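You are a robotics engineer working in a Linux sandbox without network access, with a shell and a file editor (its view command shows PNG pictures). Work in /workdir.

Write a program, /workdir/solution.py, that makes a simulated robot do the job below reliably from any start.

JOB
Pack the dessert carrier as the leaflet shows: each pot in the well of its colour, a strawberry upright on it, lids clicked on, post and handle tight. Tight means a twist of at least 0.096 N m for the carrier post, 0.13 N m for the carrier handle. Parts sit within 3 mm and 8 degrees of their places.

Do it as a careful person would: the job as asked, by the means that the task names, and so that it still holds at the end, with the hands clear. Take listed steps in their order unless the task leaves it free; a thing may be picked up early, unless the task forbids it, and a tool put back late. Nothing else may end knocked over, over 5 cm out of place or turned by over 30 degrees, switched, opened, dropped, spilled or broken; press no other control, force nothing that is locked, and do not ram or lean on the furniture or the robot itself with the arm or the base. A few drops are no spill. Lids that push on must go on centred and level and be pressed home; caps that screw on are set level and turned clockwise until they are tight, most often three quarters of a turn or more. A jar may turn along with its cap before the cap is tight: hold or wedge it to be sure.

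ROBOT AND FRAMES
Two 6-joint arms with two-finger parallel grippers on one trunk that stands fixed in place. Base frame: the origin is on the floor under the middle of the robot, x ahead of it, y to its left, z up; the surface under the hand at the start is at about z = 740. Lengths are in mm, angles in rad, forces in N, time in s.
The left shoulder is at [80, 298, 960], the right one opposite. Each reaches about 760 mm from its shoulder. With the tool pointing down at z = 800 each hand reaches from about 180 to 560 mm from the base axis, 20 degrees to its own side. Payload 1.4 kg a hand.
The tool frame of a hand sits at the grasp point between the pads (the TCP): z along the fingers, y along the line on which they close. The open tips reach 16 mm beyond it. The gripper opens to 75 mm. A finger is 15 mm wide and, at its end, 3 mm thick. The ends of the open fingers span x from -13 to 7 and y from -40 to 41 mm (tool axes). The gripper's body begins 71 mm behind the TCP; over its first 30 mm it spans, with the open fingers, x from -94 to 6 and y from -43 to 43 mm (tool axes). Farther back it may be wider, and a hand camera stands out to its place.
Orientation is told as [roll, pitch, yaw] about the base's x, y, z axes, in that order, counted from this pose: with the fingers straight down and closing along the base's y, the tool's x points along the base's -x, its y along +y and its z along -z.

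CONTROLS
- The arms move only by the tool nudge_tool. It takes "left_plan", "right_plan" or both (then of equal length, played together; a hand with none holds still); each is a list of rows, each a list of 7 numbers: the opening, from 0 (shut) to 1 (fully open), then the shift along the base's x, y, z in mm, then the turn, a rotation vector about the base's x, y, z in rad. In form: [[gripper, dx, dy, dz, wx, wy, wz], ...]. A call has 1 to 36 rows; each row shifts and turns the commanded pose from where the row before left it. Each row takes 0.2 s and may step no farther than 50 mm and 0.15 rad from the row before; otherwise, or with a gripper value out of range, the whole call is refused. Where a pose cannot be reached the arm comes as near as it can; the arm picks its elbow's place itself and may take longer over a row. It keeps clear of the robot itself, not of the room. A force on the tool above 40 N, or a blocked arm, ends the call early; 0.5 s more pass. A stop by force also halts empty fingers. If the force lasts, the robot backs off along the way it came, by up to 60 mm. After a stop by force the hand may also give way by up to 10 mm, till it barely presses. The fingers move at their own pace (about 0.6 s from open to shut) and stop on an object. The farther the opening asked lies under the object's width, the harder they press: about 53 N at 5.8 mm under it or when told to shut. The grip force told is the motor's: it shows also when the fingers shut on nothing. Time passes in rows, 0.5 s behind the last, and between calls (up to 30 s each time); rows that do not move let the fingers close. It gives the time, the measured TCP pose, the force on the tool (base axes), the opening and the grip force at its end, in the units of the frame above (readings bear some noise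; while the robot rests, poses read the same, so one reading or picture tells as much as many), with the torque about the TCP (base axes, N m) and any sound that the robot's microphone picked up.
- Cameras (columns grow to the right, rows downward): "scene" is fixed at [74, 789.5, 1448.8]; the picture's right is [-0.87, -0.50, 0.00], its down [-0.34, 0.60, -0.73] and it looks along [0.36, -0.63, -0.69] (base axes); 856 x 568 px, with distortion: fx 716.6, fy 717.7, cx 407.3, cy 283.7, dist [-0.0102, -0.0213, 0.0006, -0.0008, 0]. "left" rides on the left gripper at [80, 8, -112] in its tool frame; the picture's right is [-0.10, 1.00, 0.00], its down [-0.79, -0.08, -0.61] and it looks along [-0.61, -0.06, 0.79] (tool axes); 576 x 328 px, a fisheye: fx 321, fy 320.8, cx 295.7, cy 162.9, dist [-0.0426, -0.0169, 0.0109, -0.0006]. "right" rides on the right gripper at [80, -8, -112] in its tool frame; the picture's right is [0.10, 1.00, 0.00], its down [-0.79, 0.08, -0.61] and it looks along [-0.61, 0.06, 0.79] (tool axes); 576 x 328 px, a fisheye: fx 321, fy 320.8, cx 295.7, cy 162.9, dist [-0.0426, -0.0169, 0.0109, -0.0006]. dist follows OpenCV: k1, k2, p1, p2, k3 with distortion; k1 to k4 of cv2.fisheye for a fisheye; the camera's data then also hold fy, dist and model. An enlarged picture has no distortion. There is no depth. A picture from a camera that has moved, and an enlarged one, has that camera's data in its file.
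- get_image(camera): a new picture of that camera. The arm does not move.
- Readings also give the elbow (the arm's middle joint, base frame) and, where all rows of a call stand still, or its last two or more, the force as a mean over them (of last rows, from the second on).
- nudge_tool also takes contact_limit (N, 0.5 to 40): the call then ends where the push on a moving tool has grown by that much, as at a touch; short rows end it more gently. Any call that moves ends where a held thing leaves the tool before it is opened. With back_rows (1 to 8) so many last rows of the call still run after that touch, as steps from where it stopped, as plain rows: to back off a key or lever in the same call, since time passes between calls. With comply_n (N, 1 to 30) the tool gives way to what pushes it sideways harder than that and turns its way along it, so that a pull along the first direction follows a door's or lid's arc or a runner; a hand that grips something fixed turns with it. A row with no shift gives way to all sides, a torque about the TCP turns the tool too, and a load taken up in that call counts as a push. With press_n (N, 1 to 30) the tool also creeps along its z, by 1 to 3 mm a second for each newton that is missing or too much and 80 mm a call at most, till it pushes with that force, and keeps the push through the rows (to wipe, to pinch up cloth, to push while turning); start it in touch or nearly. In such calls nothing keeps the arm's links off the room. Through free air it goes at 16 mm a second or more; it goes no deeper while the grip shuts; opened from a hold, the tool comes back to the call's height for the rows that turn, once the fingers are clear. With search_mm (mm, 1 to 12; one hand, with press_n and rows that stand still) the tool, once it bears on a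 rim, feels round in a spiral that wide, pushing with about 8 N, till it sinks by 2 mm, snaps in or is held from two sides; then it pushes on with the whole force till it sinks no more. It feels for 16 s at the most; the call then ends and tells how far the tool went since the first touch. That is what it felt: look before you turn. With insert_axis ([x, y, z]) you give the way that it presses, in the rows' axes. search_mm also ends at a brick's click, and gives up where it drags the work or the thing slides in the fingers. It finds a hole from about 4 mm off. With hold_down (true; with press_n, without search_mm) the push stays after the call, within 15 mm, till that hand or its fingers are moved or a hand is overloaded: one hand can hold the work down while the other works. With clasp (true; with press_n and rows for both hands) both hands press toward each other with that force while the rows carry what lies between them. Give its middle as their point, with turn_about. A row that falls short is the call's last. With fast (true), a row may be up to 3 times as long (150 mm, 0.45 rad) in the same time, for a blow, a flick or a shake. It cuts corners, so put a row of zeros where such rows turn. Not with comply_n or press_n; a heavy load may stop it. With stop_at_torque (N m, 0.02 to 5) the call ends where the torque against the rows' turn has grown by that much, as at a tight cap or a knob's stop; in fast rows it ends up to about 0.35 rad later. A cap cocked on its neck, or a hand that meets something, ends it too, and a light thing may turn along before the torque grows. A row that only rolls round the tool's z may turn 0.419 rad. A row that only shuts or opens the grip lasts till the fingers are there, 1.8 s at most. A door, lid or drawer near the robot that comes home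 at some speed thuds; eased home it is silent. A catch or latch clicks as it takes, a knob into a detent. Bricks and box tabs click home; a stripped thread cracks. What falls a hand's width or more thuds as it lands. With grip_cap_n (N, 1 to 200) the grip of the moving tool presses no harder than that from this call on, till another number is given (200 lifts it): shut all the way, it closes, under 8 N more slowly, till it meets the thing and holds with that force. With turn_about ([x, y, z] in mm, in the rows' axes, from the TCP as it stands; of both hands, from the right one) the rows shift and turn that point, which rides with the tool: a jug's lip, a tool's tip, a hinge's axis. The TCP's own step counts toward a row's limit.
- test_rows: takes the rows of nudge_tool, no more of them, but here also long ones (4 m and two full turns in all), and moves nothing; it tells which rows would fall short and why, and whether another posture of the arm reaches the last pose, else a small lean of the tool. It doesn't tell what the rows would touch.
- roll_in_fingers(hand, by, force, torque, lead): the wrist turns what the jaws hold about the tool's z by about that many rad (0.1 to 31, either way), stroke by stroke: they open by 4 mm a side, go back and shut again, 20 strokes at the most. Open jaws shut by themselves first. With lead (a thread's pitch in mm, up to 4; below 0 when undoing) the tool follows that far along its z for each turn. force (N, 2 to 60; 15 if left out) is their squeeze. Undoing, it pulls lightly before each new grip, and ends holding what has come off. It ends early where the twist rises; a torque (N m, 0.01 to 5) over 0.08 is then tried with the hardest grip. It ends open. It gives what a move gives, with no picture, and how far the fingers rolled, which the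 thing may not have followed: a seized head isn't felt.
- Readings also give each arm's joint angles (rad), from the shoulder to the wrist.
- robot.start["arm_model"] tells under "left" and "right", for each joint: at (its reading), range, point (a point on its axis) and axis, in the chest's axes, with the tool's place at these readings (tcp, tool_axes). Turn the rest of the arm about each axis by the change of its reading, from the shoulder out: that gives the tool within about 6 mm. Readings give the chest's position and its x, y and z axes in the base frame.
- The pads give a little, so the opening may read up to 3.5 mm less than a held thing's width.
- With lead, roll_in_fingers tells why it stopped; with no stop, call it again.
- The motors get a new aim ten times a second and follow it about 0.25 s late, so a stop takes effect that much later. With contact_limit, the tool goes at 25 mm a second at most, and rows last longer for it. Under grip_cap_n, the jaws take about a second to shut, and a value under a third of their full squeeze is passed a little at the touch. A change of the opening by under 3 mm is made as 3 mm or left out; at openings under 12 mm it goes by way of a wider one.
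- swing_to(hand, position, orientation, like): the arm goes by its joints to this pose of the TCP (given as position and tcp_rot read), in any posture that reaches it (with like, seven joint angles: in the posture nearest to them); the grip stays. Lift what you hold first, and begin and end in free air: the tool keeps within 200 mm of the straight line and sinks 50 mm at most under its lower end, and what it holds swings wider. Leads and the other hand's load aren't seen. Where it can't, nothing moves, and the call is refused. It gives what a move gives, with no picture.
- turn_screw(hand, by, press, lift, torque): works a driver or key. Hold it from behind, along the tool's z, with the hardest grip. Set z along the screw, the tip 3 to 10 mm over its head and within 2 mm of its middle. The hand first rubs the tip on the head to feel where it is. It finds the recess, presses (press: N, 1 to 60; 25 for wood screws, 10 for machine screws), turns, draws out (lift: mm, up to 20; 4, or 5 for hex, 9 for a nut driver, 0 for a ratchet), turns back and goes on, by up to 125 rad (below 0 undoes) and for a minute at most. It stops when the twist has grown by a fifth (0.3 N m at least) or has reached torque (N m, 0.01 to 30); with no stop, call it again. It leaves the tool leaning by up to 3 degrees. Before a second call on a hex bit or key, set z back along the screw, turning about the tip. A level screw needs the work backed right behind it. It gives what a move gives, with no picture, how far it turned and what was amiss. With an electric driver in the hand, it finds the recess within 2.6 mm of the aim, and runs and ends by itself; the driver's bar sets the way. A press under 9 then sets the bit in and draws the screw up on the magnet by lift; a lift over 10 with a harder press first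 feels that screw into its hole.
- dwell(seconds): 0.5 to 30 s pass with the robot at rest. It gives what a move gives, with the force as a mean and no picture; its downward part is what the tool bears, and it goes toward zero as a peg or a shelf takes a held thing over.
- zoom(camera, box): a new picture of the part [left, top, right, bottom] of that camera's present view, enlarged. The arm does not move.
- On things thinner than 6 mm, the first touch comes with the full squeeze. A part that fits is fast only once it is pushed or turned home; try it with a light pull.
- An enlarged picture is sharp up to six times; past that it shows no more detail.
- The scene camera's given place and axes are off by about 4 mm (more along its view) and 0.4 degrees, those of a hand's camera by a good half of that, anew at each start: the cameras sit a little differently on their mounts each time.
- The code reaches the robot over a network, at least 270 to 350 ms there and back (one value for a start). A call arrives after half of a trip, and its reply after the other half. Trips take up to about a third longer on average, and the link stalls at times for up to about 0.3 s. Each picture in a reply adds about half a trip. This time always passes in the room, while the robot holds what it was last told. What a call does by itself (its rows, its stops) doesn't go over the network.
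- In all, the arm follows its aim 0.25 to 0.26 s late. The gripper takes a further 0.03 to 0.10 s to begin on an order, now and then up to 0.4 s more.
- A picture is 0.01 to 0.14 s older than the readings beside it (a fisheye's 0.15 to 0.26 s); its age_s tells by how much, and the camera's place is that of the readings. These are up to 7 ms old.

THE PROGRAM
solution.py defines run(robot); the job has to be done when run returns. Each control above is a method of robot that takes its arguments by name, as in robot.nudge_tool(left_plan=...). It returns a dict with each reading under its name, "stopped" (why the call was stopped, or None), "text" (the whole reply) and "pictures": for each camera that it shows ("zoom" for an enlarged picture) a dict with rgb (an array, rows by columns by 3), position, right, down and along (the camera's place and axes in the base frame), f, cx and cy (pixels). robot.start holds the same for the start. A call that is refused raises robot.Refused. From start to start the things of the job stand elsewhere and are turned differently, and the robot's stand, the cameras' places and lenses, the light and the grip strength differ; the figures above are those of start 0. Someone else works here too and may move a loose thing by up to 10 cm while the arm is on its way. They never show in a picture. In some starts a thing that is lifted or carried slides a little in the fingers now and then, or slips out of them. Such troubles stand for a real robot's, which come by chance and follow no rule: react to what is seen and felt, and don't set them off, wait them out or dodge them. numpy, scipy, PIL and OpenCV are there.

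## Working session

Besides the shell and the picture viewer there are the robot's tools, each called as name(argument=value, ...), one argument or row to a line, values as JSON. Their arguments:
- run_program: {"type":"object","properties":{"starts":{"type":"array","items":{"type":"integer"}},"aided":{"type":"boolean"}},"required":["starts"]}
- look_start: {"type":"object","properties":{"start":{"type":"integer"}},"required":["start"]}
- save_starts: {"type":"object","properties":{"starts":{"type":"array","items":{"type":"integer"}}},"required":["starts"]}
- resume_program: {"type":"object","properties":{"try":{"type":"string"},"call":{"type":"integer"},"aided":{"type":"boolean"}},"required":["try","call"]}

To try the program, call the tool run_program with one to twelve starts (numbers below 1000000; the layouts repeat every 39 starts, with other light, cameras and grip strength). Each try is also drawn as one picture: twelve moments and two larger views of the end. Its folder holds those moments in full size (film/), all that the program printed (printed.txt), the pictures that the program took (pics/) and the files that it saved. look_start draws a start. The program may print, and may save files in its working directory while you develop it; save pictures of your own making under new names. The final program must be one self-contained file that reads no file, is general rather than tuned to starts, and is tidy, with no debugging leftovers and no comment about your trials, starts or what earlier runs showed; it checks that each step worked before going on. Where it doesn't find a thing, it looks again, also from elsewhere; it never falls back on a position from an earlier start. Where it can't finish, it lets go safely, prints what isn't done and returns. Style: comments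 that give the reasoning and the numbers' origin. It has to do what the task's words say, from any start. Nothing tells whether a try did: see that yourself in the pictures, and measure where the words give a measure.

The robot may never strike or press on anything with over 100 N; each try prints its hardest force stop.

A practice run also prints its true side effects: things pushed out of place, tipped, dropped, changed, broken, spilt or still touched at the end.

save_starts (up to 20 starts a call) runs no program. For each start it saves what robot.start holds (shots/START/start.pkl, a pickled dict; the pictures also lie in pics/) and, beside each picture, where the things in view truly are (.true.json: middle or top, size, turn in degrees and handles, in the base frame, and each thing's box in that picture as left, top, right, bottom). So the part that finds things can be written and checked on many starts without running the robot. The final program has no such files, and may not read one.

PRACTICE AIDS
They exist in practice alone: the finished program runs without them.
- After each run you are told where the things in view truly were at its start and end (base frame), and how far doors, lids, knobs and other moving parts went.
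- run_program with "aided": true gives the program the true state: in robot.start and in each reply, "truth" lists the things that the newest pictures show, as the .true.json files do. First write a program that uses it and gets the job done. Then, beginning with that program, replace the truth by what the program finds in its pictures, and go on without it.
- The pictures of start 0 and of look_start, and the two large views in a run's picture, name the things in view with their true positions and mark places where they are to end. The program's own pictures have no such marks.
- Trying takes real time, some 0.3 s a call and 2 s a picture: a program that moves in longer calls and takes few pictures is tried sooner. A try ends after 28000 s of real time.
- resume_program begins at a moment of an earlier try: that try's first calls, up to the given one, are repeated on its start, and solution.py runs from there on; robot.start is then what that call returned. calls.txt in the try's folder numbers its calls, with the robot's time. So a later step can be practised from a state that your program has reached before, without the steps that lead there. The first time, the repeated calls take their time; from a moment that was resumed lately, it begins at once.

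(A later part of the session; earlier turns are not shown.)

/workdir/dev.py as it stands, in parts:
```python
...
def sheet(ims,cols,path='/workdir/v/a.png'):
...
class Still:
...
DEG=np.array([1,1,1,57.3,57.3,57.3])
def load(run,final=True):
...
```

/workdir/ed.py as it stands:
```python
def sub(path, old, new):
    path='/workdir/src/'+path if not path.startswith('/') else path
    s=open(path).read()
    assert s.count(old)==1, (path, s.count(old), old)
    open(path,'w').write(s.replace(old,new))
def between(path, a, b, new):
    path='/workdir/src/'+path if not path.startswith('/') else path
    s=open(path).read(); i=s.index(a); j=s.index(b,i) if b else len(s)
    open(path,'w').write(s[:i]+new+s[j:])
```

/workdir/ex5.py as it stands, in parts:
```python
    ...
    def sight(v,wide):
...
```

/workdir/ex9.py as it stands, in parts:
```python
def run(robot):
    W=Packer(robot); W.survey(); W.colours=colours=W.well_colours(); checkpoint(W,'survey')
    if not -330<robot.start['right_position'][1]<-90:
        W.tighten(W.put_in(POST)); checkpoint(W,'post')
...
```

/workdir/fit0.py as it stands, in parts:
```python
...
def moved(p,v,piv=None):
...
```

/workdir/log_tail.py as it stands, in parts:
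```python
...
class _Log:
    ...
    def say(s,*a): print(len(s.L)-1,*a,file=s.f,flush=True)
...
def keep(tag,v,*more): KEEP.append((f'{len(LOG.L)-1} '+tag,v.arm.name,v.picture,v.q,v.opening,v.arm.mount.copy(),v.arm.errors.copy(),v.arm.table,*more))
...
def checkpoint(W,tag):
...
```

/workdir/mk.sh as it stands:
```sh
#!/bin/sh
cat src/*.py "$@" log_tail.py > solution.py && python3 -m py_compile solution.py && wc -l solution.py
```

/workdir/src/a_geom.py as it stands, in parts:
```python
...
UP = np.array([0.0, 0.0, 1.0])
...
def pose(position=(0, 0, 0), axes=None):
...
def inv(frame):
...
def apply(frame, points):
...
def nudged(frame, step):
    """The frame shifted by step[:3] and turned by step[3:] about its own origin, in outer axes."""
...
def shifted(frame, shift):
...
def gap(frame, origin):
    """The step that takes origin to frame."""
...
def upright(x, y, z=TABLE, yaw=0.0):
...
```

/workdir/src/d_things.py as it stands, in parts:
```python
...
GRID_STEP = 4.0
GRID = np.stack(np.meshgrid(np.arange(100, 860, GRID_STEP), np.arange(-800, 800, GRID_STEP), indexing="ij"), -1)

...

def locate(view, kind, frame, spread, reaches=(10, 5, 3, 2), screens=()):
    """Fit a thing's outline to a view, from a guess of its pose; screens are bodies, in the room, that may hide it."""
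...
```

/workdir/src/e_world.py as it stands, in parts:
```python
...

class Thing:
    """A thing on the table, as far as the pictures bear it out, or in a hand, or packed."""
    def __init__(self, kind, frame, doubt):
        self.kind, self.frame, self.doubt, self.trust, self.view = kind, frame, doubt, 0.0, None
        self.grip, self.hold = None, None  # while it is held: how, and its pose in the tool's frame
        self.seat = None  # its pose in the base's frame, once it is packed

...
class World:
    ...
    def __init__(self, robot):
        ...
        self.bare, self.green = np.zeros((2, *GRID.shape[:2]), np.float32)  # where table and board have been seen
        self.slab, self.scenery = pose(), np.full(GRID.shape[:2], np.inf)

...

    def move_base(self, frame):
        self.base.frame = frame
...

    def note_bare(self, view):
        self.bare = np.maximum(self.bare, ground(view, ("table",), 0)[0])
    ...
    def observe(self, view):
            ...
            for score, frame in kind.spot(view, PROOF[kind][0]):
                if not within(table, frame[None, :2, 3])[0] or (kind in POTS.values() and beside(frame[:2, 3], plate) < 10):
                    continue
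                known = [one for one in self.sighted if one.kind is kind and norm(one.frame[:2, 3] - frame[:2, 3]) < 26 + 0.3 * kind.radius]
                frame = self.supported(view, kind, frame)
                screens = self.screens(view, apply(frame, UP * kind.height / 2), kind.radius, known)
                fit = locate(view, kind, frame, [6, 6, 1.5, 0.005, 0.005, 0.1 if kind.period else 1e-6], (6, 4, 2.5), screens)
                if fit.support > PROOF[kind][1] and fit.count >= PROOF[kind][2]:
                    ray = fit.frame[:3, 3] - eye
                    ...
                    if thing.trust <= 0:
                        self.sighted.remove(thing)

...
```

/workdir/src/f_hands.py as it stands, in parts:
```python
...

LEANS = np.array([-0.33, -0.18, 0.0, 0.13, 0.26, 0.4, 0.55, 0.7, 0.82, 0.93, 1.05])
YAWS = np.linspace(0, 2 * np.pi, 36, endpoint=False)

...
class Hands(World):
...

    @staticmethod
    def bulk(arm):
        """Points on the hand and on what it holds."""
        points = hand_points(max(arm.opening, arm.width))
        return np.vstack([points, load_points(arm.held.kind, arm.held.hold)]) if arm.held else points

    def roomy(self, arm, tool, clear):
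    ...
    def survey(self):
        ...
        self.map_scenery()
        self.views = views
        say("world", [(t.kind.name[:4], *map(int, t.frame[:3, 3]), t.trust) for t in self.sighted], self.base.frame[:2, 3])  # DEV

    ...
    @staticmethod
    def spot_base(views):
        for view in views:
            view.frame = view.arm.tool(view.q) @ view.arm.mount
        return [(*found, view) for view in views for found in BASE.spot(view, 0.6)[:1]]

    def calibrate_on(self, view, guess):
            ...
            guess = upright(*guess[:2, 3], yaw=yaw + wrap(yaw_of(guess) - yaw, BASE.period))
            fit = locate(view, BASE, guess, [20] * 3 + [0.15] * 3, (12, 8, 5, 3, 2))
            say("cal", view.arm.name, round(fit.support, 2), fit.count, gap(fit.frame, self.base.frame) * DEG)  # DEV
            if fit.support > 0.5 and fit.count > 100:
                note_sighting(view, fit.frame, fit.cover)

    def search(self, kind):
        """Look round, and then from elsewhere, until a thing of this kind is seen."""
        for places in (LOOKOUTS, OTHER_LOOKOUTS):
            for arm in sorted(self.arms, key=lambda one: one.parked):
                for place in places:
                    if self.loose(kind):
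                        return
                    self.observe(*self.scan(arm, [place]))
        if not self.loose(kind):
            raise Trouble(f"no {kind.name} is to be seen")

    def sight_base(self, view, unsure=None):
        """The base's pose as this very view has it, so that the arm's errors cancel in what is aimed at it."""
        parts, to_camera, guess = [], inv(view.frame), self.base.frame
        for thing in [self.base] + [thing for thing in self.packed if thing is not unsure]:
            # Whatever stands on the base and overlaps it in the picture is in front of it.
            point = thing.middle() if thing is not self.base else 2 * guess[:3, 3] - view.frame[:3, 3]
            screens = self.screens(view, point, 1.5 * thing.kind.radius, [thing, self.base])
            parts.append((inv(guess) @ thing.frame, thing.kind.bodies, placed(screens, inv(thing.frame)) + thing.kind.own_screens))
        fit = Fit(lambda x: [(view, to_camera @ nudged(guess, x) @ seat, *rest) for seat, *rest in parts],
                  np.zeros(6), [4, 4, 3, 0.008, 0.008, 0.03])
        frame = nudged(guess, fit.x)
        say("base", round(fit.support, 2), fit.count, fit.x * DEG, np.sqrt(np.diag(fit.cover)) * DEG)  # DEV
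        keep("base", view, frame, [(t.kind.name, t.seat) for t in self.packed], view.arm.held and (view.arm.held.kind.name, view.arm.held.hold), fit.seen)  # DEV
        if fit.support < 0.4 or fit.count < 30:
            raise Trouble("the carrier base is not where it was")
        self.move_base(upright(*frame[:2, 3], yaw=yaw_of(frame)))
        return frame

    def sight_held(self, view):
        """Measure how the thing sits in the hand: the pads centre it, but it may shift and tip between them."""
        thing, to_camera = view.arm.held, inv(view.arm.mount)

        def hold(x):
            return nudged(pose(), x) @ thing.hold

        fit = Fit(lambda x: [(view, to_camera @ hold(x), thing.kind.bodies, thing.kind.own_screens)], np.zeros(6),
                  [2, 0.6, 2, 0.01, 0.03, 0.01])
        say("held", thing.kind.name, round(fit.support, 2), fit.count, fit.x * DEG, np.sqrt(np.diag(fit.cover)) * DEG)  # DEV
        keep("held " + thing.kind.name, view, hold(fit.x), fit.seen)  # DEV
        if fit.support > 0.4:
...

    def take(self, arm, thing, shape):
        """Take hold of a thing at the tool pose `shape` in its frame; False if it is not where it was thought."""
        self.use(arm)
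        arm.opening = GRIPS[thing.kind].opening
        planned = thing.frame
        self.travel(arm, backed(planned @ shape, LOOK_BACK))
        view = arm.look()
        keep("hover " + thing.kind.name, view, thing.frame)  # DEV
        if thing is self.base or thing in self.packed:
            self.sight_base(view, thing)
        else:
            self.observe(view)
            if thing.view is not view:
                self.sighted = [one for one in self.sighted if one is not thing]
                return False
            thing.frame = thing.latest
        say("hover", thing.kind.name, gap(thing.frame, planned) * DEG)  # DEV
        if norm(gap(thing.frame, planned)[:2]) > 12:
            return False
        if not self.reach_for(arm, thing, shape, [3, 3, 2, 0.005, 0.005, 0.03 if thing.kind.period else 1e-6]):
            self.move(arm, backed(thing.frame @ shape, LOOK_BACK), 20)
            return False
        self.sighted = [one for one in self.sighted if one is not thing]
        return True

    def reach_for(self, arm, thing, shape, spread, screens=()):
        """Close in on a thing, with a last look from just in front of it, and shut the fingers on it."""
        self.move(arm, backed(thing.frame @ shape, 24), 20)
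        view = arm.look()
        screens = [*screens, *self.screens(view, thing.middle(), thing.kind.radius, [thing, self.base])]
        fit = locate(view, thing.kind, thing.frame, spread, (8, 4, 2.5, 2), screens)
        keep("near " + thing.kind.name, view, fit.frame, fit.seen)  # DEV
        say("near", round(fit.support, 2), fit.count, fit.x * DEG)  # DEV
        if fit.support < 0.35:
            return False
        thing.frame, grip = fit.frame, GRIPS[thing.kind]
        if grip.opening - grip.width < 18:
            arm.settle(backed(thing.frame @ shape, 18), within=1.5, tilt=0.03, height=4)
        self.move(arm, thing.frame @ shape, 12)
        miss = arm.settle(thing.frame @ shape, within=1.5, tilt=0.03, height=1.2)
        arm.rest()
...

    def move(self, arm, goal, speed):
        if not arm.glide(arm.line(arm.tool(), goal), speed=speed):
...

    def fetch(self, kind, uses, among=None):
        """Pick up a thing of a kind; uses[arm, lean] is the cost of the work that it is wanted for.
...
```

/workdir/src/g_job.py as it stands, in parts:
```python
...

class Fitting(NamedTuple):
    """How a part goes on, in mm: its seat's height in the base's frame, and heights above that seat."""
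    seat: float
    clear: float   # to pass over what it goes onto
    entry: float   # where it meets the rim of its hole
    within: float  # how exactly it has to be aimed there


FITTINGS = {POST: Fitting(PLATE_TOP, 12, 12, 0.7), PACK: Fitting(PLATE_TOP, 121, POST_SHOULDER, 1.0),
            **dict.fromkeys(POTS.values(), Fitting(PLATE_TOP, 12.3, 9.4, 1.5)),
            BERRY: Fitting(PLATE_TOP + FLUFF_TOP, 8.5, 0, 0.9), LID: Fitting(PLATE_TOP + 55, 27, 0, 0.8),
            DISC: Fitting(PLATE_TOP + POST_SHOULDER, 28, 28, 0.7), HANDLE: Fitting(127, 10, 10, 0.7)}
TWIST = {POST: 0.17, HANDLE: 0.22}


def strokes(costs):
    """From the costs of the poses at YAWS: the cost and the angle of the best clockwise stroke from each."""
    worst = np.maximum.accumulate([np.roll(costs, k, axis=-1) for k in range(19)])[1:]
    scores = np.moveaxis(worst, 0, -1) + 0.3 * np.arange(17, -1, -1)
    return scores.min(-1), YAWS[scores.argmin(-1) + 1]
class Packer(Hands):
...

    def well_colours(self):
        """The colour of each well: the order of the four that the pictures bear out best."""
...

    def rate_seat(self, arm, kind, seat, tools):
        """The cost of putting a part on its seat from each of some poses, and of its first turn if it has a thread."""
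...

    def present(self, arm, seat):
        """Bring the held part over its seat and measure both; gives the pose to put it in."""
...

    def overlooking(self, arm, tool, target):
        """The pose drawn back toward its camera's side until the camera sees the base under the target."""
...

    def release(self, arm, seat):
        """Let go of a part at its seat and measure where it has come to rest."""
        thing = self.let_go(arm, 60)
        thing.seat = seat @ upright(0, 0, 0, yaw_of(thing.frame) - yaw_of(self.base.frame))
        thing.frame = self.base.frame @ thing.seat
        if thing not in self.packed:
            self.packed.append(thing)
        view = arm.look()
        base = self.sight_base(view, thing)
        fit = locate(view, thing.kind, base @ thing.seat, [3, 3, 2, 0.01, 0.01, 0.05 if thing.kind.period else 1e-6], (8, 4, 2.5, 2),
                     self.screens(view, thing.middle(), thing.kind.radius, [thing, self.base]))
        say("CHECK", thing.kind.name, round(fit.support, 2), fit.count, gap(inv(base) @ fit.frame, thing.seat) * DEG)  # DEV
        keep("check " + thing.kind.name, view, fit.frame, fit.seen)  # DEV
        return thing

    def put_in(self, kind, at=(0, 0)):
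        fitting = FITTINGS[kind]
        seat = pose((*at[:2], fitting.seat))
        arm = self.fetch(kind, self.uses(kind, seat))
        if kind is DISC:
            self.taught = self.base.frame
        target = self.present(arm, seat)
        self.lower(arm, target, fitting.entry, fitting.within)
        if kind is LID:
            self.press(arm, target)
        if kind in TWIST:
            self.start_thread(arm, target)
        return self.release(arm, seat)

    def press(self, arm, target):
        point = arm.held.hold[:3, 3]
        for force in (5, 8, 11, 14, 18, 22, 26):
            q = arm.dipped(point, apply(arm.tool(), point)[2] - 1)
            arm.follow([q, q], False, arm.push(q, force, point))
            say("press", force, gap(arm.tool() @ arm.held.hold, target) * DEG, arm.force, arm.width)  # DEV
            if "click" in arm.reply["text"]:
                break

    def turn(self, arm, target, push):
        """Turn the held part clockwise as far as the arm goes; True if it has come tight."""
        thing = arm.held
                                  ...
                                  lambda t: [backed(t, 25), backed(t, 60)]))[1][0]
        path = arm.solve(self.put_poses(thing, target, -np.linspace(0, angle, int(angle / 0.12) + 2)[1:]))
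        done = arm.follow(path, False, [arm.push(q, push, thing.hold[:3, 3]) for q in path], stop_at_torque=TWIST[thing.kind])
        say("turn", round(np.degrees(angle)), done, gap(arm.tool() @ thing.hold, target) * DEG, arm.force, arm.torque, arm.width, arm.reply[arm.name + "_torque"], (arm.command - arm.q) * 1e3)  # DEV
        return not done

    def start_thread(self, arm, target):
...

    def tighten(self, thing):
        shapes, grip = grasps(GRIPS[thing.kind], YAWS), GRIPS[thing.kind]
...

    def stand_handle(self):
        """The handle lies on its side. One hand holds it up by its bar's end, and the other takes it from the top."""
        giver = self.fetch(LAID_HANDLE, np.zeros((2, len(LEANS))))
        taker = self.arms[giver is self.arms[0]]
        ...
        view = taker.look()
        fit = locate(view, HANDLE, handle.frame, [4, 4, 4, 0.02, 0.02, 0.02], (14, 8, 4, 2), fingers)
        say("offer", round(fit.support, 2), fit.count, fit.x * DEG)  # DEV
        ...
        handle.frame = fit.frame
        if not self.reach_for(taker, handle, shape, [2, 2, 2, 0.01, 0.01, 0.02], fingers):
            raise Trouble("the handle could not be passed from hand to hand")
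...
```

```bash
cd /workdir && python3 - <<'E'
from ed import *
sub('f_hands.py','0.55, 0.7, 0.82, 0.93, 1.05])','0.55, 0.7, 0.8, 0.89, 0.96, 1.08])')
between('d_things.py','def locate(',None,'''def locate(view, kind, frame, spread, reaches=(8, 4, 2.5, 2), screens=()):
    """Fit a thing's outline to a view, from a guess of its pose; screens are bodies, in the room, that may hide it.

    spread tells how far off the guess may be: sideways and in height (mm), in tilt and in yaw (rad).
    """
    screens, to_camera = placed(screens, inv(frame)) + kind.own_screens, inv(view.frame)
    sideways, height, tilt, yaw = spread
    fit = Fit(lambda x: [(view, to_camera @ nudged(frame, x), kind.bodies, screens)], np.zeros(6),
              [sideways, sideways, height, tilt, tilt, yaw if kind.period else 1e-6], reaches)
    fit.frame = nudged(frame, fit.x)
    return fit


def proven(kind, fit):
    return fit.support > PROOF[kind][1] and fit.count >= PROOF[kind][2]
''')
sub('e_world.py','''[6, 6, 1.5, 0.005, 0.005, 0.1 if kind.period else 1e-6], (6, 4, 2.5), screens)
                if fit.support > PROOF[kind][1] and fit.count >= PROOF[kind][2]:''','''(6, 1.5, 0.005, 0.1), (6, 4, 2.5), screens)
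                if proven(kind, fit):''')
sub('e_world.py','''                if not within(table, frame[None, :2, 3])[0] or (kind in POTS.values() and beside(frame[:2, 3], plate) < 10):
                    continue
''','''                if (not within(table, frame[None, :2, 3])[0] or (kind in POTS.values() and beside(frame[:2, 3], plate) < 10)
                        or min(norm(frame[:2, 3] - arm.root[:2]) for arm in self.arms) > FARTHEST):
                    continue
''')
sub('e_world.py','class Thing:','''FARTHEST = 730.0  # from an arm's foot: nothing that lies further off can be a part of the job


class Thing:''')
sub('e_world.py','''        self.kind, self.frame, self.doubt, self.trust, self.view = kind, frame, doubt, 0.0, None
        self.grip, self.hold = None, None  # while it is held: how, and its pose in the tool's frame
''','''        self.kind, self.frame, self.doubt, self.trust = kind, frame, doubt, 0.0
        self.view, self.latest = None, frame  # the last view of it, and its pose by that view alone
        self.hold = None  # its pose in the tool's frame, while it is held
''')
sub('e_world.py','''    def move_base(self, frame):''','''    def sight(self, view, thing, spread, screens=()):
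        """Fit a thing to a view, from where it is thought to be."""
        screens = [*screens, *self.screens(view, thing.middle(), thing.kind.radius, [thing, self.base])]
        return locate(view, thing.kind, thing.frame, spread, screens=screens)

    def forget(self, thing):
        self.sighted = [one for one in self.sighted if one is not thing]

    def move_base(self, frame):''')
sub('e_world.py','self.sighted.remove(thing)','self.forget(thing)')
sub('e_world.py','''        self.slab, self.scenery =''','''        self.votes = np.zeros((len(WELLS), len(FLAVOURS)))  # for each well's colour
        self.slab, self.scenery =''')
sub('e_world.py','''    def note_bare(''','''    def note_wells(self, view, base):
        """Count the colours on the wells' rings while they are empty; older views fade, as the base may turn."""
        if not any(thing.kind in POTS.values() for thing in self.packed):
            uv = view.project(apply(base, [lathe([(31.5, 12)], well) for well in WELLS]))
            self.votes = 0.7 * self.votes + np.transpose([(view.share((name,), uv) * view.visible(uv)).sum(1) for name in FLAVOURS])

    def well(self, colour):
        """The well of a colour, by the order of the four that the pictures bear out best."""
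        order = max(itertools.permutations(range(len(WELLS))), key=lambda order: self.votes[order, range(len(WELLS))].sum())
        return WELLS[order[FLAVOURS.index(colour)]]

    def note_bare(''')

sub('f_hands.py','''        self.views = views
''','')
sub('f_hands.py','''[20] * 3 + [0.15] * 3, (12, 8, 5, 3, 2))''','''(20, 20, 0.15, 0.15), (12, 8, 5, 3, 2))''')
sub('f_hands.py','''                note_sighting(view, fit.frame, fit.cover)
''','''                note_sighting(view, fit.frame, fit.cover)
                self.note_wells(view, fit.frame)
''')
between('f_hands.py','    def search(self','    def sight_held','''    def search(self, kind):
        """The things of a kind on the table; if none is known, look round, and then from elsewhere."""
        for places in (LOOKOUTS, OTHER_LOOKOUTS):
            for arm in sorted(self.arms, key=lambda one: one.parked):
                for place in places:
                    if not self.loose(kind):
                        self.observe(*self.scan(arm, [place]))
        if not self.loose(kind):
            raise Trouble(f"no {kind.name} is to be seen")
        return self.loose(kind)

    def fit_base(self, view, unsure=None):
        """Fit the base, with all that is surely packed on it, to a view."""
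        parts, to_camera, guess = [], inv(view.frame), self.base.frame
        for thing in [self.base] + [thing for thing in self.packed if thing is not unsure]:
            # Whatever stands on the base and overlaps it in the picture is in front of it.
            point = thing.middle() if thing is not self.base else 2 * guess[:3, 3] - view.frame[:3, 3]
            screens = self.screens(view, point, 1.5 * thing.kind.radius, [thing, self.base])
            parts.append((inv(guess) @ thing.frame, thing.kind.bodies, placed(screens, inv(thing.frame)) + thing.kind.own_screens))
        fit = Fit(lambda x: [(view, to_camera @ nudged(guess, x) @ seat, *rest) for seat, *rest in parts],
                  np.zeros(6), [4, 4, 3, 0.008, 0.008, 0.03])
        fit.frame, fit.good = nudged(guess, fit.x), fit.support > 0.4 and fit.count >= 30
        say("base", round(fit.support, 2), fit.count, fit.x * DEG, np.sqrt(np.diag(fit.cover)) * DEG)  # DEV
        keep("base", view, fit.frame, [(t.kind.name, t.seat) for t in self.packed], view.arm.held and (view.arm.held.kind.name, view.arm.held.hold), fit.seen)  # DEV
        return fit

    def sight_base(self, view, unsure=None):
        """The base's pose as this very view has it, so that the arm's errors cancel in what is aimed at it."""
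        fit = self.fit_base(view, unsure)
        if not fit.good:
            raise Trouble("the carrier base is not where it was")
        self.base.latest = fit.frame
        self.move_base(upright(*fit.frame[:2, 3], yaw=yaw_of(fit.frame)))
        self.note_wells(view, fit.frame)
        return fit.frame

    def resurvey(self):
        """Look the table over anew; the base too may have been moved."""
        views = [view for arm in self.arms for view in self.scan(arm, LOOKOUTS)]
        before, fits = self.base.frame, []
        for frame, view in [(before, view) for view in views] + [found[1:] for found in self.spot_base(views, 0.3)]:
            self.move_base(upright(*frame[:2, 3], yaw=yaw_of(before) + wrap(yaw_of(frame) - yaw_of(before), BASE.period)))
            fits.append(self.fit_base(view))
        best = max(fits, key=lambda fit: fit.good * fit.count * fit.support)
        self.move_base(upright(*best.frame[:2, 3], yaw=yaw_of(best.frame)) if best.good else before)
        for view in views:
            self.observe(view)

''')
sub('f_hands.py','def spot_base(views):','def spot_base(views, least=0.6):')
sub('f_hands.py','BASE.spot(view, 0.6)','BASE.spot(view, least)')
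between('f_hands.py','    def take(self','    def move(self','''    def take(self, arm, thing, shape):
        """Take hold of a thing at the tool pose `shape` in its frame; False if it is not where it was thought."""
        self.use(arm)
        arm.opening, planned = GRIPS[thing.kind].opening, thing.frame
        self.travel(arm, self.hovering(arm, planned @ shape))
        view = arm.look()
        keep("hover " + thing.kind.name, view, thing.frame)  # DEV
        if thing in self.sighted:
            self.observe(view)
            if thing.view is not view:
                fit = self.sight(view, thing, (6, 1.5, 0.005, 0.1))
                say("unspotted", round(fit.support, 2), fit.count)  # DEV
                if not proven(thing.kind, fit):
                    self.forget(thing)
                    return False
                thing.latest = fit.frame
            thing.frame = thing.latest
        else:
            self.sight_base(view, thing)
        say("hover", thing.kind.name, gap(thing.frame, planned) * DEG)  # DEV
        if norm(gap(thing.frame, planned)[:2]) > 12:
            return False
        if not self.reach_for(arm, thing, shape, (3, 2, 0.005, 0.03)):
            self.move(arm, self.hovering(arm, thing.frame @ shape), 20)
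            return False
        self.forget(thing)
        return True

    def reach_for(self, arm, thing, shape, spread, screens=()):
        """Close in on a thing, look again from just in front of it unless the slab hides it, and shut the fingers."""
        self.move(arm, backed(thing.frame @ shape, 24), 20)
        view, grip = arm.look(), GRIPS[thing.kind]
        eye, rim = view.frame[:3, 3], apply(thing.frame, lathe([(thing.kind.radius, 0)]))
        if eye[0] > self.slab[0, 3] + SLAB_FRONT or not placed([SLAB], self.slab)[0].covers(eye, rim).any():
            fit = self.sight(view, thing, spread, screens)
            keep("near " + thing.kind.name, view, fit.frame, fit.seen)  # DEV
            say("near", round(fit.support, 2), fit.count, fit.x * DEG)  # DEV
            if fit.support < 0.35:
                return False
            thing.frame = fit.frame
        if grip.opening - grip.width < 18:
            arm.settle(backed(thing.frame @ shape, 18), within=1.5, tilt=0.03, height=4)
        self.move(arm, thing.frame @ shape, 12)
        miss = arm.settle(thing.frame @ shape, within=1.5, tilt=0.03, height=1.2)
        arm.rest()
        arm.grip(0, grip.force)
        thing.hold = inv(arm.tool()) @ thing.frame
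        off = apply(thing.hold, UP * (grip.low + 5))[1]
        say("grip", thing.kind.name, arm.width, arm.squeeze, round(off, 1), miss * DEG)  # DEV
        if not -7 < arm.width - grip.width < 4:
            arm.grip(grip.opening)
            return False
        thing.hold[1, 3] -= off  # the pads have centred it
        arm.held = thing
        return True

''')
between('f_hands.py','    @staticmethod\n    def check_hold','    @staticmethod\n    def put_poses','''    @staticmethod
    def check_hold(arm):
        if arm.width < GRIPS[arm.held.kind].width - 7:
            raise Trouble(f"the {arm.held.kind.name} slipped out")

''')
between('f_hands.py','    def fetch(self',None,'''    def choose(self, costs, shapes, thing):
        """The arm and the grasp that cost least; costs go by arm, lean and yaw."""
        k, lean, yaw = np.unravel_index(costs.argmin(), costs.shape)
        say("plan", thing.kind.name, thing.frame[:3, 3], round(costs.min(), 1), k, LEANS[lean], yaw)  # DEV
        if costs.min() >= BLOCKED:
            raise Trouble(f"the {thing.kind.name} is out of reach")
        return self.arms[k], shapes[lean, yaw]

    def fetch(self, kind, uses=0.0, chosen=None):
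        """Pick up a thing of a kind, or the chosen one; uses[arm, lean] is the cost of the work that it is wanted for.

        What can't be picked up in a way that does for the work is first put down in a better place.
        """
        shapes = grasps(GRIPS[kind], GRIPS[kind].yaws)
        direct = (uses + np.tile(LEAN_COSTS, (2, 1)))[..., None]
        staged = np.full(direct.shape, direct.min() + 4) + LEAN_COSTS[:, None] / 8
        for _ in range(8):
            things = [one for one in self.sighted + self.packed if one is chosen] if chosen else self.search(kind)
            if not things:
                break
            picks = np.array([[self.rate_pick(arm, one, one.frame @ shapes) for arm in self.arms] for one in things])
            best = (picks + np.minimum(direct, staged)).min((1, 2, 3)).argmin()
            thing, pick = things[best], picks[best]
            if pick.min() >= BLOCKED and not chosen:
                self.make_room(thing)
                continue
            at_once = (pick + direct).min() <= (pick + staged).min()
            arm, shape = self.choose(pick + (direct if at_once else staged), shapes, thing)
            if self.take(arm, thing, shape):
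                self.packed = [one for one in self.packed if one is not thing]
                self.lift(arm)
                if at_once:
                    return arm
                self.put_down(arm, self.arms[direct.min((1, 2)).argmin()])
        raise Trouble(f"the {kind.name} could not be picked up")

    def light_things(self):
        return self.loose(PACK, *POTS.values(), BERRY, LID)

    def make_room(self, thing):
        """Set the nearest neighbour of a thing aside; if there is none, the sighting itself is likely false."""
        apart = {one: norm((one.frame - thing.frame)[:2, 3]) for one in self.light_things() if one.kind is not thing.kind}
        other = min(apart, key=apart.get, default=None)
        if other is None or apart[other] > 150:
            self.forget(thing)
        else:
            self.put_down(self.fetch(other.kind, chosen=other), avoid=[column(Body(lathe([(130, 0)], thing.frame[:3, 3])))])
''')
sub('f_hands.py','YAWS = np.linspace','LEAN_COSTS = 8 * (LEANS - 0.26) ** 2  # a slight lean gives the best view and the most room behind the fingers\nYAWS = np.linspace')

between('g_job.py','class Fitting','def strokes','''class Fitting(NamedTuple):
    """How a part goes on, in mm: its seat's height in the base's frame, and heights above that seat."""
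    seat: float
    clear: float   # to pass over what it goes onto
    entry: float   # where it meets the rim of its hole
    within: float  # how exactly it has to be aimed there
    slack: float = 3.0  # how far from its seat it may be seen afterwards


FITTINGS = {POST: Fitting(PLATE_TOP, 12, 12, 0.7), PACK: Fitting(PLATE_TOP, 121, POST_SHOULDER, 1.0),
            **dict.fromkeys(POTS.values(), Fitting(PLATE_TOP, 12.3, 9.4, 1.5)),
            BERRY: Fitting(PLATE_TOP + FLUFF_TOP, 8.5, 0, 0.9, 2.2), LID: Fitting(PLATE_TOP + 55, 27, 0, 0.8),
            DISC: Fitting(106.3, 29, 29, 0.7, 7), HANDLE: Fitting(124.3, 12, 12, 0.7)}
# N m: half as much again as the job asks, since the joints' friction blurs the reading.
TWIST = {POST: 0.17, HANDLE: 0.2}
BASE_WEIGHT = 7.5  # N


''')
between('g_job.py','    def well_colours','    def rate_seat','''    def base_site(self):
        """The shift that brings the base within easy reach of both arms, the ground it sweeps, and what lies there."""
        centre, *plan = column(self.base.solids()[0])
        taken = ~self.table_top() & (norm(GRID - centre) < 420) & (beside(GRID, (centre, *plan)) > 14)
        light = self.light_things()
        for thing in light:
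            taken &= norm(GRID - thing.frame[:2, 3]) > thing.kind.radius + 16
        points = np.vstack([[thing.frame[:2, 3] for thing in light] or np.zeros((0, 2)), GRID[taken]])
        needed = np.r_[[thing.kind.radius + 12 for thing in light], np.full(taken.sum(), 6)]
        needed = np.minimum(needed, beside(points, (centre, *plan)) - 2)  # what is close already may stay so
        best = np.inf, None
        for shift in sorted(around(240)[::3, ::3].reshape(-1, 2), key=norm):
            reach = np.array([norm(centre + shift - arm.root[:2]) for arm in self.arms])
            # Beyond 470 mm an arm can't give the handle half a turn; each thing moved is some risk.
            cost = ((np.maximum(reach - 450, 0) / 60) ** 2).sum() + 20 * (reach.min() > 470) + 1.5 * shift.any() + norm(shift) / 200
            if cost < best[0]:
                swept = [(centre + share * shift, *plan) for share in np.linspace(0, 1, 8)]
                met = np.min([beside(points, one) for one in swept], 0) < needed
                if not met[len(light):].any() and cost + 1.5 * met.sum() < best[0]:
                    best = cost + 1.5 * met.sum(), (shift, swept, list(itertools.compress(light, met)))
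        say("site", round(best[0], 1), centre, best[1][0], [t.kind.name for t in best[1][2]])  # DEV
        return best[1]

    def draw_base_near(self):
        """If the base stands too far off, clear its way and carry it by its stud, just off the table."""
        shapes = grasps(GRIPS[BASE], YAWS)
        for _ in range(10):
            shift, swept, in_way = self.base_site()
            if not shift.any():
                return
            if in_way:
                self.put_down(self.fetch(in_way[0].kind, chosen=in_way[0]), avoid=swept)
                continue
            tools, goal = self.base.frame @ shapes, shifted(self.base.frame, [*shift, 0])
            costs = np.array([self.rate_pick(arm, self.base, tools)
                              + self.rate(arm, goal @ shapes, OPEN / 2, self.columns([self.base]), lambda t: [backed(t, 60)])
                              for arm in self.arms])
            arm, shape = self.choose(costs + LEAN_COSTS[:, None], shapes, self.base)
            if self.take(arm, self.base, shape):
                start, end = arm.tool(), shifted(arm.tool(), [*shift, 0])
                stations = [start, raised(start, 10), raised(end, 10), end]
                path = np.vstack([arm.q, arm.q, *(arm.line(*leg) for leg in itertools.pairwise(stations))])
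                path = np.vstack([path, path[-1], path[-1]])
                borne = np.minimum(np.arange(len(path)), np.arange(len(path))[::-1]).clip(0, 3) / 3
                bear = [arm.push(q, -BASE_WEIGHT * share, self.base.hold[:3, 3]) for q, share in zip(path, borne)]
                done = arm.follow(path, False, bear)
                say("carried", done, gap(arm.tool(), end) * DEG, arm.force, arm.width)  # DEV
                self.let_go(arm, 70)
                self.move_base(upright(*self.base.frame[:2, 3], yaw=yaw_of(self.base.frame)))
                self.sight_base(arm.look())
        raise Trouble("the carrier base could not be brought within reach")

''')
between('g_job.py','    def present(','    def overlooking','''    def best_turn(self, arm, kind, seat, tools):
        """Which of the poses at YAWS is best for putting a part on its seat."""
        # Most of the base is in view when the camera looks inward over the well.
        costs = self.rate_seat(arm, kind, seat, tools) - 0.01 * (tools[:, :3, 0] @ self.base.frame[:3, :3] @ (seat[:3, 3] * [1, 1, 0]))
        say("put", round(costs.min(), 1), costs.argmin())  # DEV
        if costs.min() > BLOCKED - 1:
            raise Trouble(f"the place of the {kind.name} is out of reach")
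        return costs.argmin()

    def sight_under(self, view, thing):
        """The base's pose for the work with a part; the disc hides it, so there the sighting before has to do."""
        return self.base.latest if thing.kind is DISC else self.sight_base(view, thing)

    def present(self, arm, seat):
        """Bring the held part over its seat and measure both; gives the pose to put it in."""
        thing, target = arm.held, self.base.frame @ seat
        tools = self.put_poses(thing, target)
        k = self.best_turn(arm, thing.kind, seat, tools)
        hover = raised(tools[k], FITTINGS[thing.kind].clear + 16)
        self.travel(arm, hover if thing.kind is DISC else self.overlooking(arm, hover, target))
        self.check_hold(arm)
        view = arm.look()
        self.sight_held(view)
        target = self.sight_under(view, thing) @ seat @ upright(0, 0, 0, YAWS[k])
        hover = raised(target @ inv(thing.hold), FITTINGS[thing.kind].clear + 14)
        if norm(gap(hover, arm.tool())[:2]) > 4:
            self.move(arm, hover, 25)
        return target

    def rehearse(self, kind, seat, uses):
        """Sight the base with an empty hand from where the part will be put on; that arm alone is then fit for it."""
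        k, lean = np.unravel_index((uses + LEAN_COSTS).argmin(), uses.shape)
        arm, tools = self.arms[k], self.base.frame @ seat @ grasps(GRIPS[kind], YAWS)[lean]
        self.use(arm)
        arm.opening = OPEN
        hover = raised(tools[self.best_turn(arm, kind, seat, tools)], FITTINGS[kind].clear + 16)
        self.travel(arm, self.overlooking(arm, hover, self.base.frame))
        self.sight_base(arm.look())
        uses[1 - k] = BLOCKED

''')
between('g_job.py','    def release(','    def press(','''    def release(self, arm, seat):
        """Let go of a part at its seat, and see that it has come to rest there."""
        thing = self.let_go(arm, 60)
        thing.seat = seat @ upright(0, 0, 0, yaw_of(thing.frame) - yaw_of(self.base.frame))
        thing.frame = self.base.frame @ thing.seat
        self.packed.append(thing)
        if thing.kind in TWIST:
            return
        view = arm.look()
        base = self.sight_under(view, thing)
        thing.frame = base @ thing.seat
        fit = self.sight(view, thing, (3, 2, 0.01, 0))
        miss = gap(inv(base) @ fit.frame, thing.seat)
        say("CHECK", thing.kind.name, round(fit.support, 2), fit.count, miss * DEG)  # DEV
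        keep("check " + thing.kind.name, view, fit.frame, fit.seen)  # DEV
        if fit.support < 0.3:
            self.packed.remove(thing)
            raise Trouble(f"the {thing.kind.name} has not stayed in its place")
        if norm(miss[:2]) > FITTINGS[thing.kind].slack or miss[2] > 5:
            thing.seat = shifted(thing.seat, miss[:3])
            self.move_base(self.base.frame)
            raise Trouble(f"the {thing.kind.name} is not well in its place")

    def put_in(self, kind, at=(0, 0)):
        """Put a part on its seat: the one in hand or askew there from a try before, or else one from the table."""
        fitting = FITTINGS[kind]
        seat = pose((*at[:2], fitting.seat))
        arm = next((arm for arm in self.arms if arm.held), None)
        if arm is None:
            askew = next((one for one in self.packed if one.kind is kind and norm((one.seat - seat)[:2, 3]) < 30), None)
            uses = self.uses(kind, seat)
            if kind is DISC:
                self.rehearse(kind, seat, uses)
            arm = self.fetch(kind, uses, askew)
        target = self.present(arm, seat)
        self.lower(arm, target, fitting.entry, fitting.within)
        if kind is LID:
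            self.press(arm, target)
        if kind in TWIST:
            self.start_thread(arm, target)
        self.release(arm, seat)

''')
sub('g_job.py','''        """Turn the held part clockwise as far as the arm goes; True if it has come tight."""''','''        """Turn the held part clockwise as far as the arm goes; gives the angle at which it came tight, if it did."""''')
sub('g_job.py','''        return not done
''','''        return np.inf if done else abs(gap(arm.tool() @ thing.hold, target)[5])
''')
sub('g_job.py','int(angle / 0.12) + 2)','int(angle / 0.088) + 2)')
between('g_job.py','    def tighten(','    def stand_handle','''    def tighten(self, kind):
        """Turn a part on, stroke by stroke, until it has come tight and a fresh stroke finds it so at once."""
        thing = next(one for one in self.packed if one.kind is kind)
        shapes, angles = grasps(GRIPS[kind], YAWS), [np.inf]
        for _ in range(24):
            costs = np.array([strokes(self.rate_pick(arm, thing, thing.frame @ shapes))[0] for arm in self.arms])
            arm, shape = self.choose(costs + LEAN_COSTS[:, None] + BLOCKED * ~np.isin(YAWS, GRIPS[kind].yaws), shapes, thing)
            if self.take(arm, thing, shape):
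                angles.append(self.turn(arm, thing.frame, TOUCH))
                self.let_go(arm, 40)
                thing.seat = pose(thing.seat[:3, 3]) @ upright(0, 0, 0, yaw_of(thing.frame) - yaw_of(self.base.frame))
                self.move_base(self.base.frame)
                if angles[-2] < np.inf and angles[-1] < 0.45:
                    return
        raise Trouble(f"the {kind.name} does not come tight")

''')
sub('g_job.py','giver = self.fetch(LAID_HANDLE, np.zeros((2, len(LEANS))))','giver = self.fetch(LAID_HANDLE)')
sub('g_job.py','[4, 4, 4, 0.02, 0.02, 0.02], (14','(4, 4, 0.02, 0.02), (14')
sub('g_job.py','[2, 2, 2, 0.01, 0.01, 0.02], fingers','(2, 2, 0.01, 0.02), fingers')
open('src/h_run.py','w').write('''
    def steps(self):
        """The leaflet's steps in their order, each with what it is to bring about."""
        def in_well(kind, colour):
            return lambda: self.put_in(kind, self.well(colour))

        return [("find the parts", self.survey),
                ("bring the base within reach", self.draw_base_near),
                ("put the post on", lambda: self.put_in(POST)),
                ("tighten the post", lambda: self.tighten(POST)),
                ("put the cool pack over the post", lambda: self.put_in(PACK)),
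                *((f"put the {colour} pot in its well", in_well(POTS[colour], colour)) for colour in FLAVOURS),
                *((f"put a strawberry on the {colour} pot", in_well(BERRY, colour)) for colour in FLAVOURS),
                *((f"click a lid onto the {colour} pot", in_well(LID, colour)) for colour in FLAVOURS),
                ("put the keeper disc on", lambda: self.put_in(DISC)),
                ("stand the handle up", self.stand_handle),
                ("put the handle on", lambda: self.put_in(HANDLE)),
                ("tighten the handle", lambda: self.tighten(HANDLE)),
                ("draw the hands back", lambda: self.park(*self.arms))]

    def withdraw(self, keep_hold):
        """Get the hands clear after a step has failed; a part in hand is kept, or set down on the table."""
        for arm in self.arms:
            if arm.held and arm.width < GRIPS[arm.held.kind].width - 7:
                arm.held = None
            if arm.held in (self.base, *self.packed) and arm.held:
                self.let_go(arm)
            if arm.tool()[2, 3] < 950:
                self.move(arm, arm.above(arm.tool(), 960), 14)
            if arm.held and not (keep_hold and arm.held.kind in (POST, PACK, *POTS.values(), BERRY, LID, HANDLE)):
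                self.use(arm)
                self.put_down(arm)

    def attempt(self, step):
        """Do a step, with a fresh look at everything before each new try; gives the last trouble if it fails."""
        trouble = None
        for tried in range(TRIES):
            try:
                if tried:
                    self.withdraw(keep_hold=tried % 2)
                if tried and self.base:
                    self.resurvey()
                step()
                return None
            except (Trouble, self.robot.Refused) as error:
                trouble = error
                say("TROUBLE", error)  # DEV
                print("T", len(LOG.L), error)  # DEV
        return trouble


TRIES = 5


def run(robot):
    packer = Packer(robot)
    steps = packer.steps()
    steps = dev_steps(packer, steps)  # DEV
    for index, (_, step) in enumerate(steps):
        trouble = packer.attempt(step)
        checkpoint(packer, _)  # DEV
        if trouble:
            try:
                packer.withdraw(keep_hold=False)
                packer.park(*packer.arms)
            except (Trouble, robot.Refused) as error:
                print(f"The hands could not be drawn back: {error}.")
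            print(f"Stopped because {trouble}. Not done: {'; '.join(name for name, _ in steps[index:])}.")
            return
    print("The carrier is packed.")
''')
E
cat > ex12.py <<'E'

TRIES=2
def dev_steps(W,S):
    y=W.robot.start['right_position'][1]; mode=MODES.get(round(y),'all'); print(mode)
    pick={'lid':lambda n:'find' in n or 'yellow' in n or 'brown' in n,'handle':lambda n:not any(w in n for w in('pot','pack')),'base':lambda n:any(w in n for w in('find','base','post')),'all':lambda n:True}[mode]
    return [s for s in S if pick(s[0]) or 'back' in s[0]]
E
python3 - <<'E'
import dv
M={8:'lid',9:'lid',23:'handle',10:'handle',33:'base',12:'base'}
open('/workdir/ex12.py','a').write('MODES='+repr({round(dv.start(s)['right_position'][1]):m for s,m in M.items()})+'\n')
E
tail -1 ex12.py; ./mk.sh ex12.py
cat > t_site.py <<'E'
exec(open('dev.py').read()); import dv; say=print; keep=lambda*a:0
def rebuild(run):
    V,_=load(run); V=[v for v in V if 'survey' in v.tag]; st=pickle.load(open(f'runs/{run}/log.pkl','rb'))[0][2]
    W=Packer(Still(st)); W.arms=[[v.arm for v in V if v.arm.name==n][0] for n in('left','right')]
    for v in V: v.classify(v.tab)
    W.base=Thing(BASE,max(W.spot_base(V),key=lambda o:o[0])[1],0)
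    for v in V: W.note_bare(v)
    for v in V: W.observe(v)
    W.map_scenery(); return W,V
if __name__=='__main__':
  ims=[]
  for r in sys.argv[1:]:
    W,V=rebuild(r); t=time.time(); sh,sw,bl=W.base_site(); print(time.time()-t)
    im=np.zeros((*GRID.shape[:2],3),np.uint8); im[W.table_top()]=(170,140,110); im[W.scenery==0]=(0,0,200)
    for c in W.columns(): im[beside(GRID,c)<0]=(0,200,0)
    im[abs(beside(GRID,sw[-1]))<3]=255
    ims.append(cv2.resize(im[::-1,::-1],None,fx=1.3,fy=1.3))
  sheet(ims,3)
E
ls runs | tr '\n' ' '; python3 t_site.py 009_start0 009_start12 009_start17 009_start20 009_start26 009_start3 009_start5 014_start19 013_start23
```

```text
MODES={-142: 'lid', -98: 'lid', -117: 'handle', -424: 'handle', -405: 'base'}
2041 solution.py
002_start1 004_start0 005_start2 006_start0 006_start8 007_start25 007_start9 008_start10 008_start15 008_start2 009_start0 009_start12 009_start17 009_start20 009_start26 009_start3 009_start5 009_start8 010_start19 010_start2 010_start8 010_start9 011_start2 011_start8 011_start9 012_start8 012_start9 013_start10 013_start15 013_start19 013_start23 013_start8 013_start9 014_start0 014_start19 site 3.3 [500.  56.] [-48. -12.] []
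2.5046846866607666
site 5.2 [524.  56.] [-120.  -48.] ['lid', 'lid']
2.9906630516052246
site 7.0 [528. -56.] [-96.  36.] ['strawberry', 'strawberry', 'lid']
3.34240460395813Traceback (most recent call last):
  File "/workdir/t_site.py", line 13, in <module>
    W,V=rebuild(r); t=time.time(); sh,sw,bl=W.base_site(); print(time.time()-t)
        ~~~~~~~^^^
  File "/workdir/t_site.py", line 4, in rebuild
    W=Packer(Still(st)); W.arms=[[v.arm for v in V if v.arm.name==n][0] for n in('left','right')]
                                 ~~~~~~~~~~~~~~~~~~~~~~~~~~~~~~~~~~~^^^
IndexError: list index out of range
```

View /workdir/v/a.png

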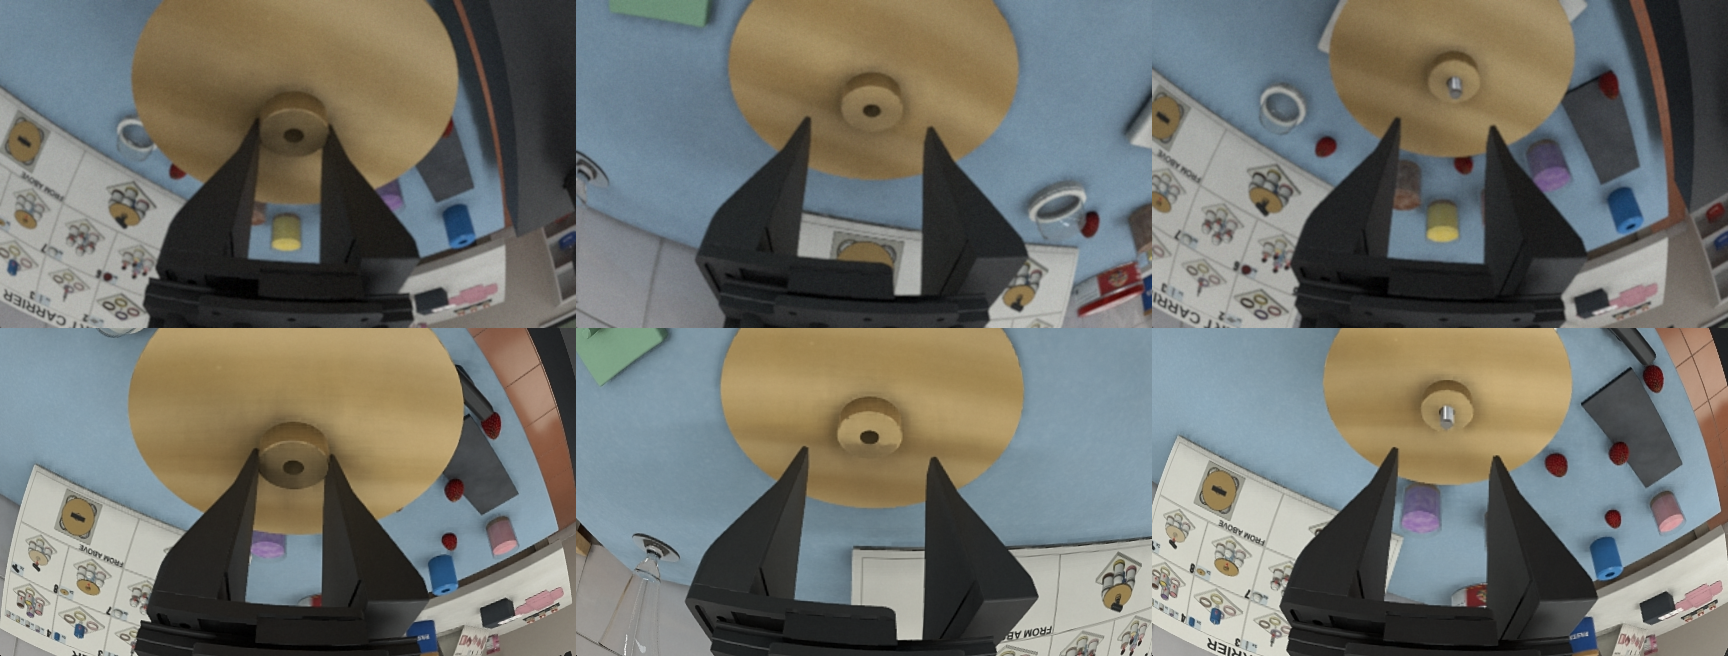

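```bash
cd /workdir && python3 t_site.py 009_start0 009_start12 009_start17 009_start26 009_start3 009_start5 014_start19 013_start23 013_start8 2>&1 | tail -20
cat > modes.py <<'E'
import dv,sys
M=eval(sys.argv[1]); T=int(sys.argv[2]) if len(sys.argv)>2 else 2
open('/workdir/ex12.py','w').write(f'''

TRIES={T}
MODES={[(dv.start(s)['right_position']+dv.start(s)['left_position'],m) for s,m in M.items()]!r}
def dev_steps(W,S):
    p=np.r_[W.robot.start['right_position'],W.robot.start['left_position']]; mode=next((m for q,m in MODES if norm(p-q)<8),'all')
    pick={{'lid':lambda n:'find' in n or 'yellow' in n or 'brown' in n,'handle':lambda n:not any(w in n for w in('pot','pack')),'base':lambda n:any(w in n for w in('find','base','post')),'all':lambda n:True,'fruit':lambda n:'find' in n or 'pot' in n}}[mode]
    return [s for s in S if pick(s[0]) or 'back' in s[0]]
''')
E
python3 -c "
import dv; print(type(dv.start(0)['right_position']))"; python3 modes.py "{8:'lid',9:'lid',23:'handle',10:'handle',33:'base',12:'base'}" && ./mk.sh ex12.py
```

```text
site 3.3 [500.  56.] [-48. -12.] []
1.8549847602844238
site 5.2 [524.  56.] [-120.  -48.] ['lid', 'lid']
2.145280361175537
site 7.0 [528. -56.] [-96.  36.] ['strawberry', 'strawberry', 'lid']
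2.5384957790374756
site 4.8 [480. 100.] [0. 0.] []
4.146152019500732
site 3.4 [504. 104.] [-72. -36.] []
2.1942129135131836
site 1.4 [444.  52.] [0. 0.] []
0.08519840240478516
site 0.1 [384.  44.] [0. 0.] []
0.10864877700805664
site 0.0 [336.  68.] [0. 0.] []
0.09764623641967773
site 0.0 [376. -28.] [0. 0.] []
0.0896148681640625
<class 'list'>
2042 solution.py
```

View /workdir/v/a.png

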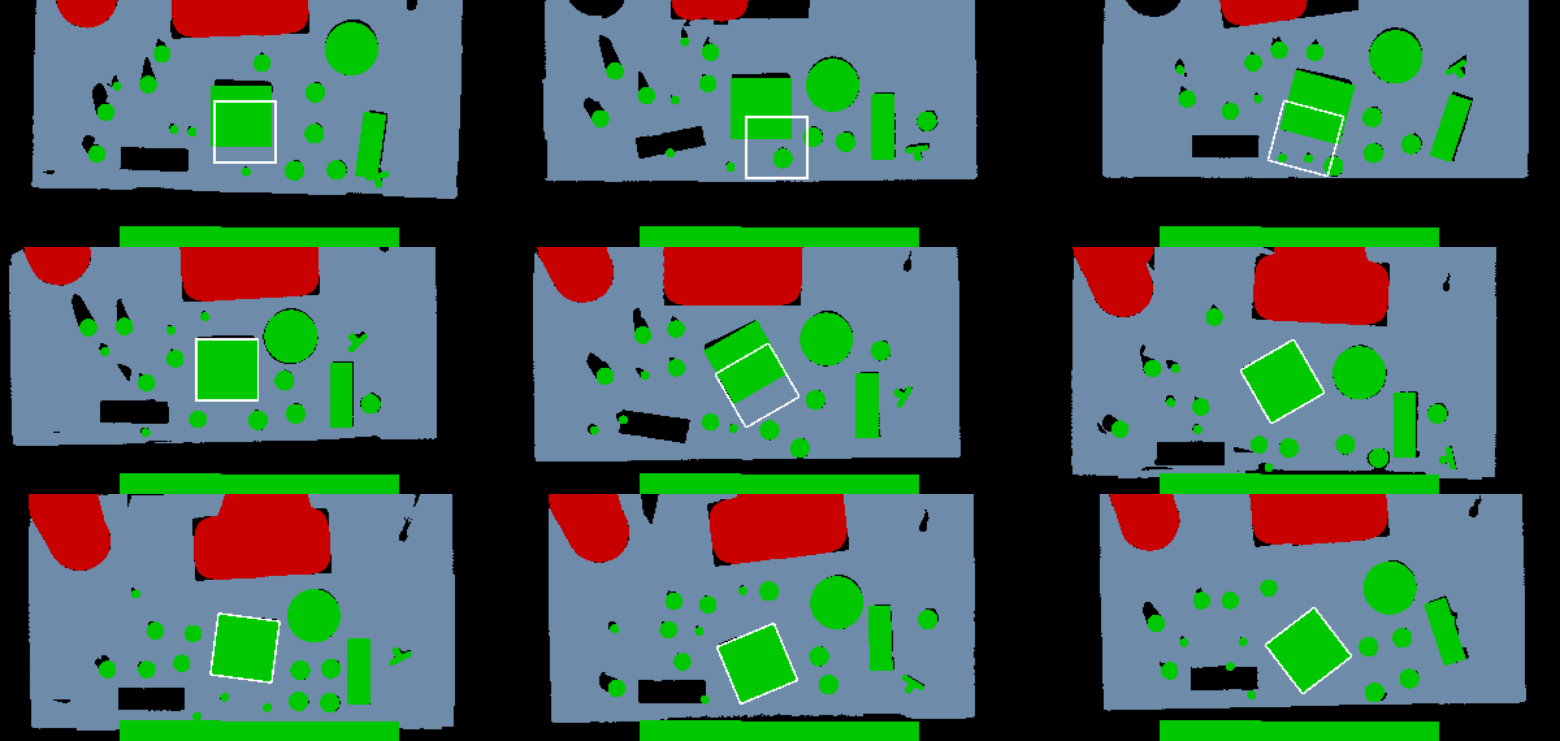

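```bash
cd /workdir && sed -i 's/np.arange(100, 860, GRID_STEP)/np.arange(100, 920, GRID_STEP)/' src/d_things.py && ./mk.sh ex12.py
```

```text
2042 solution.py
```

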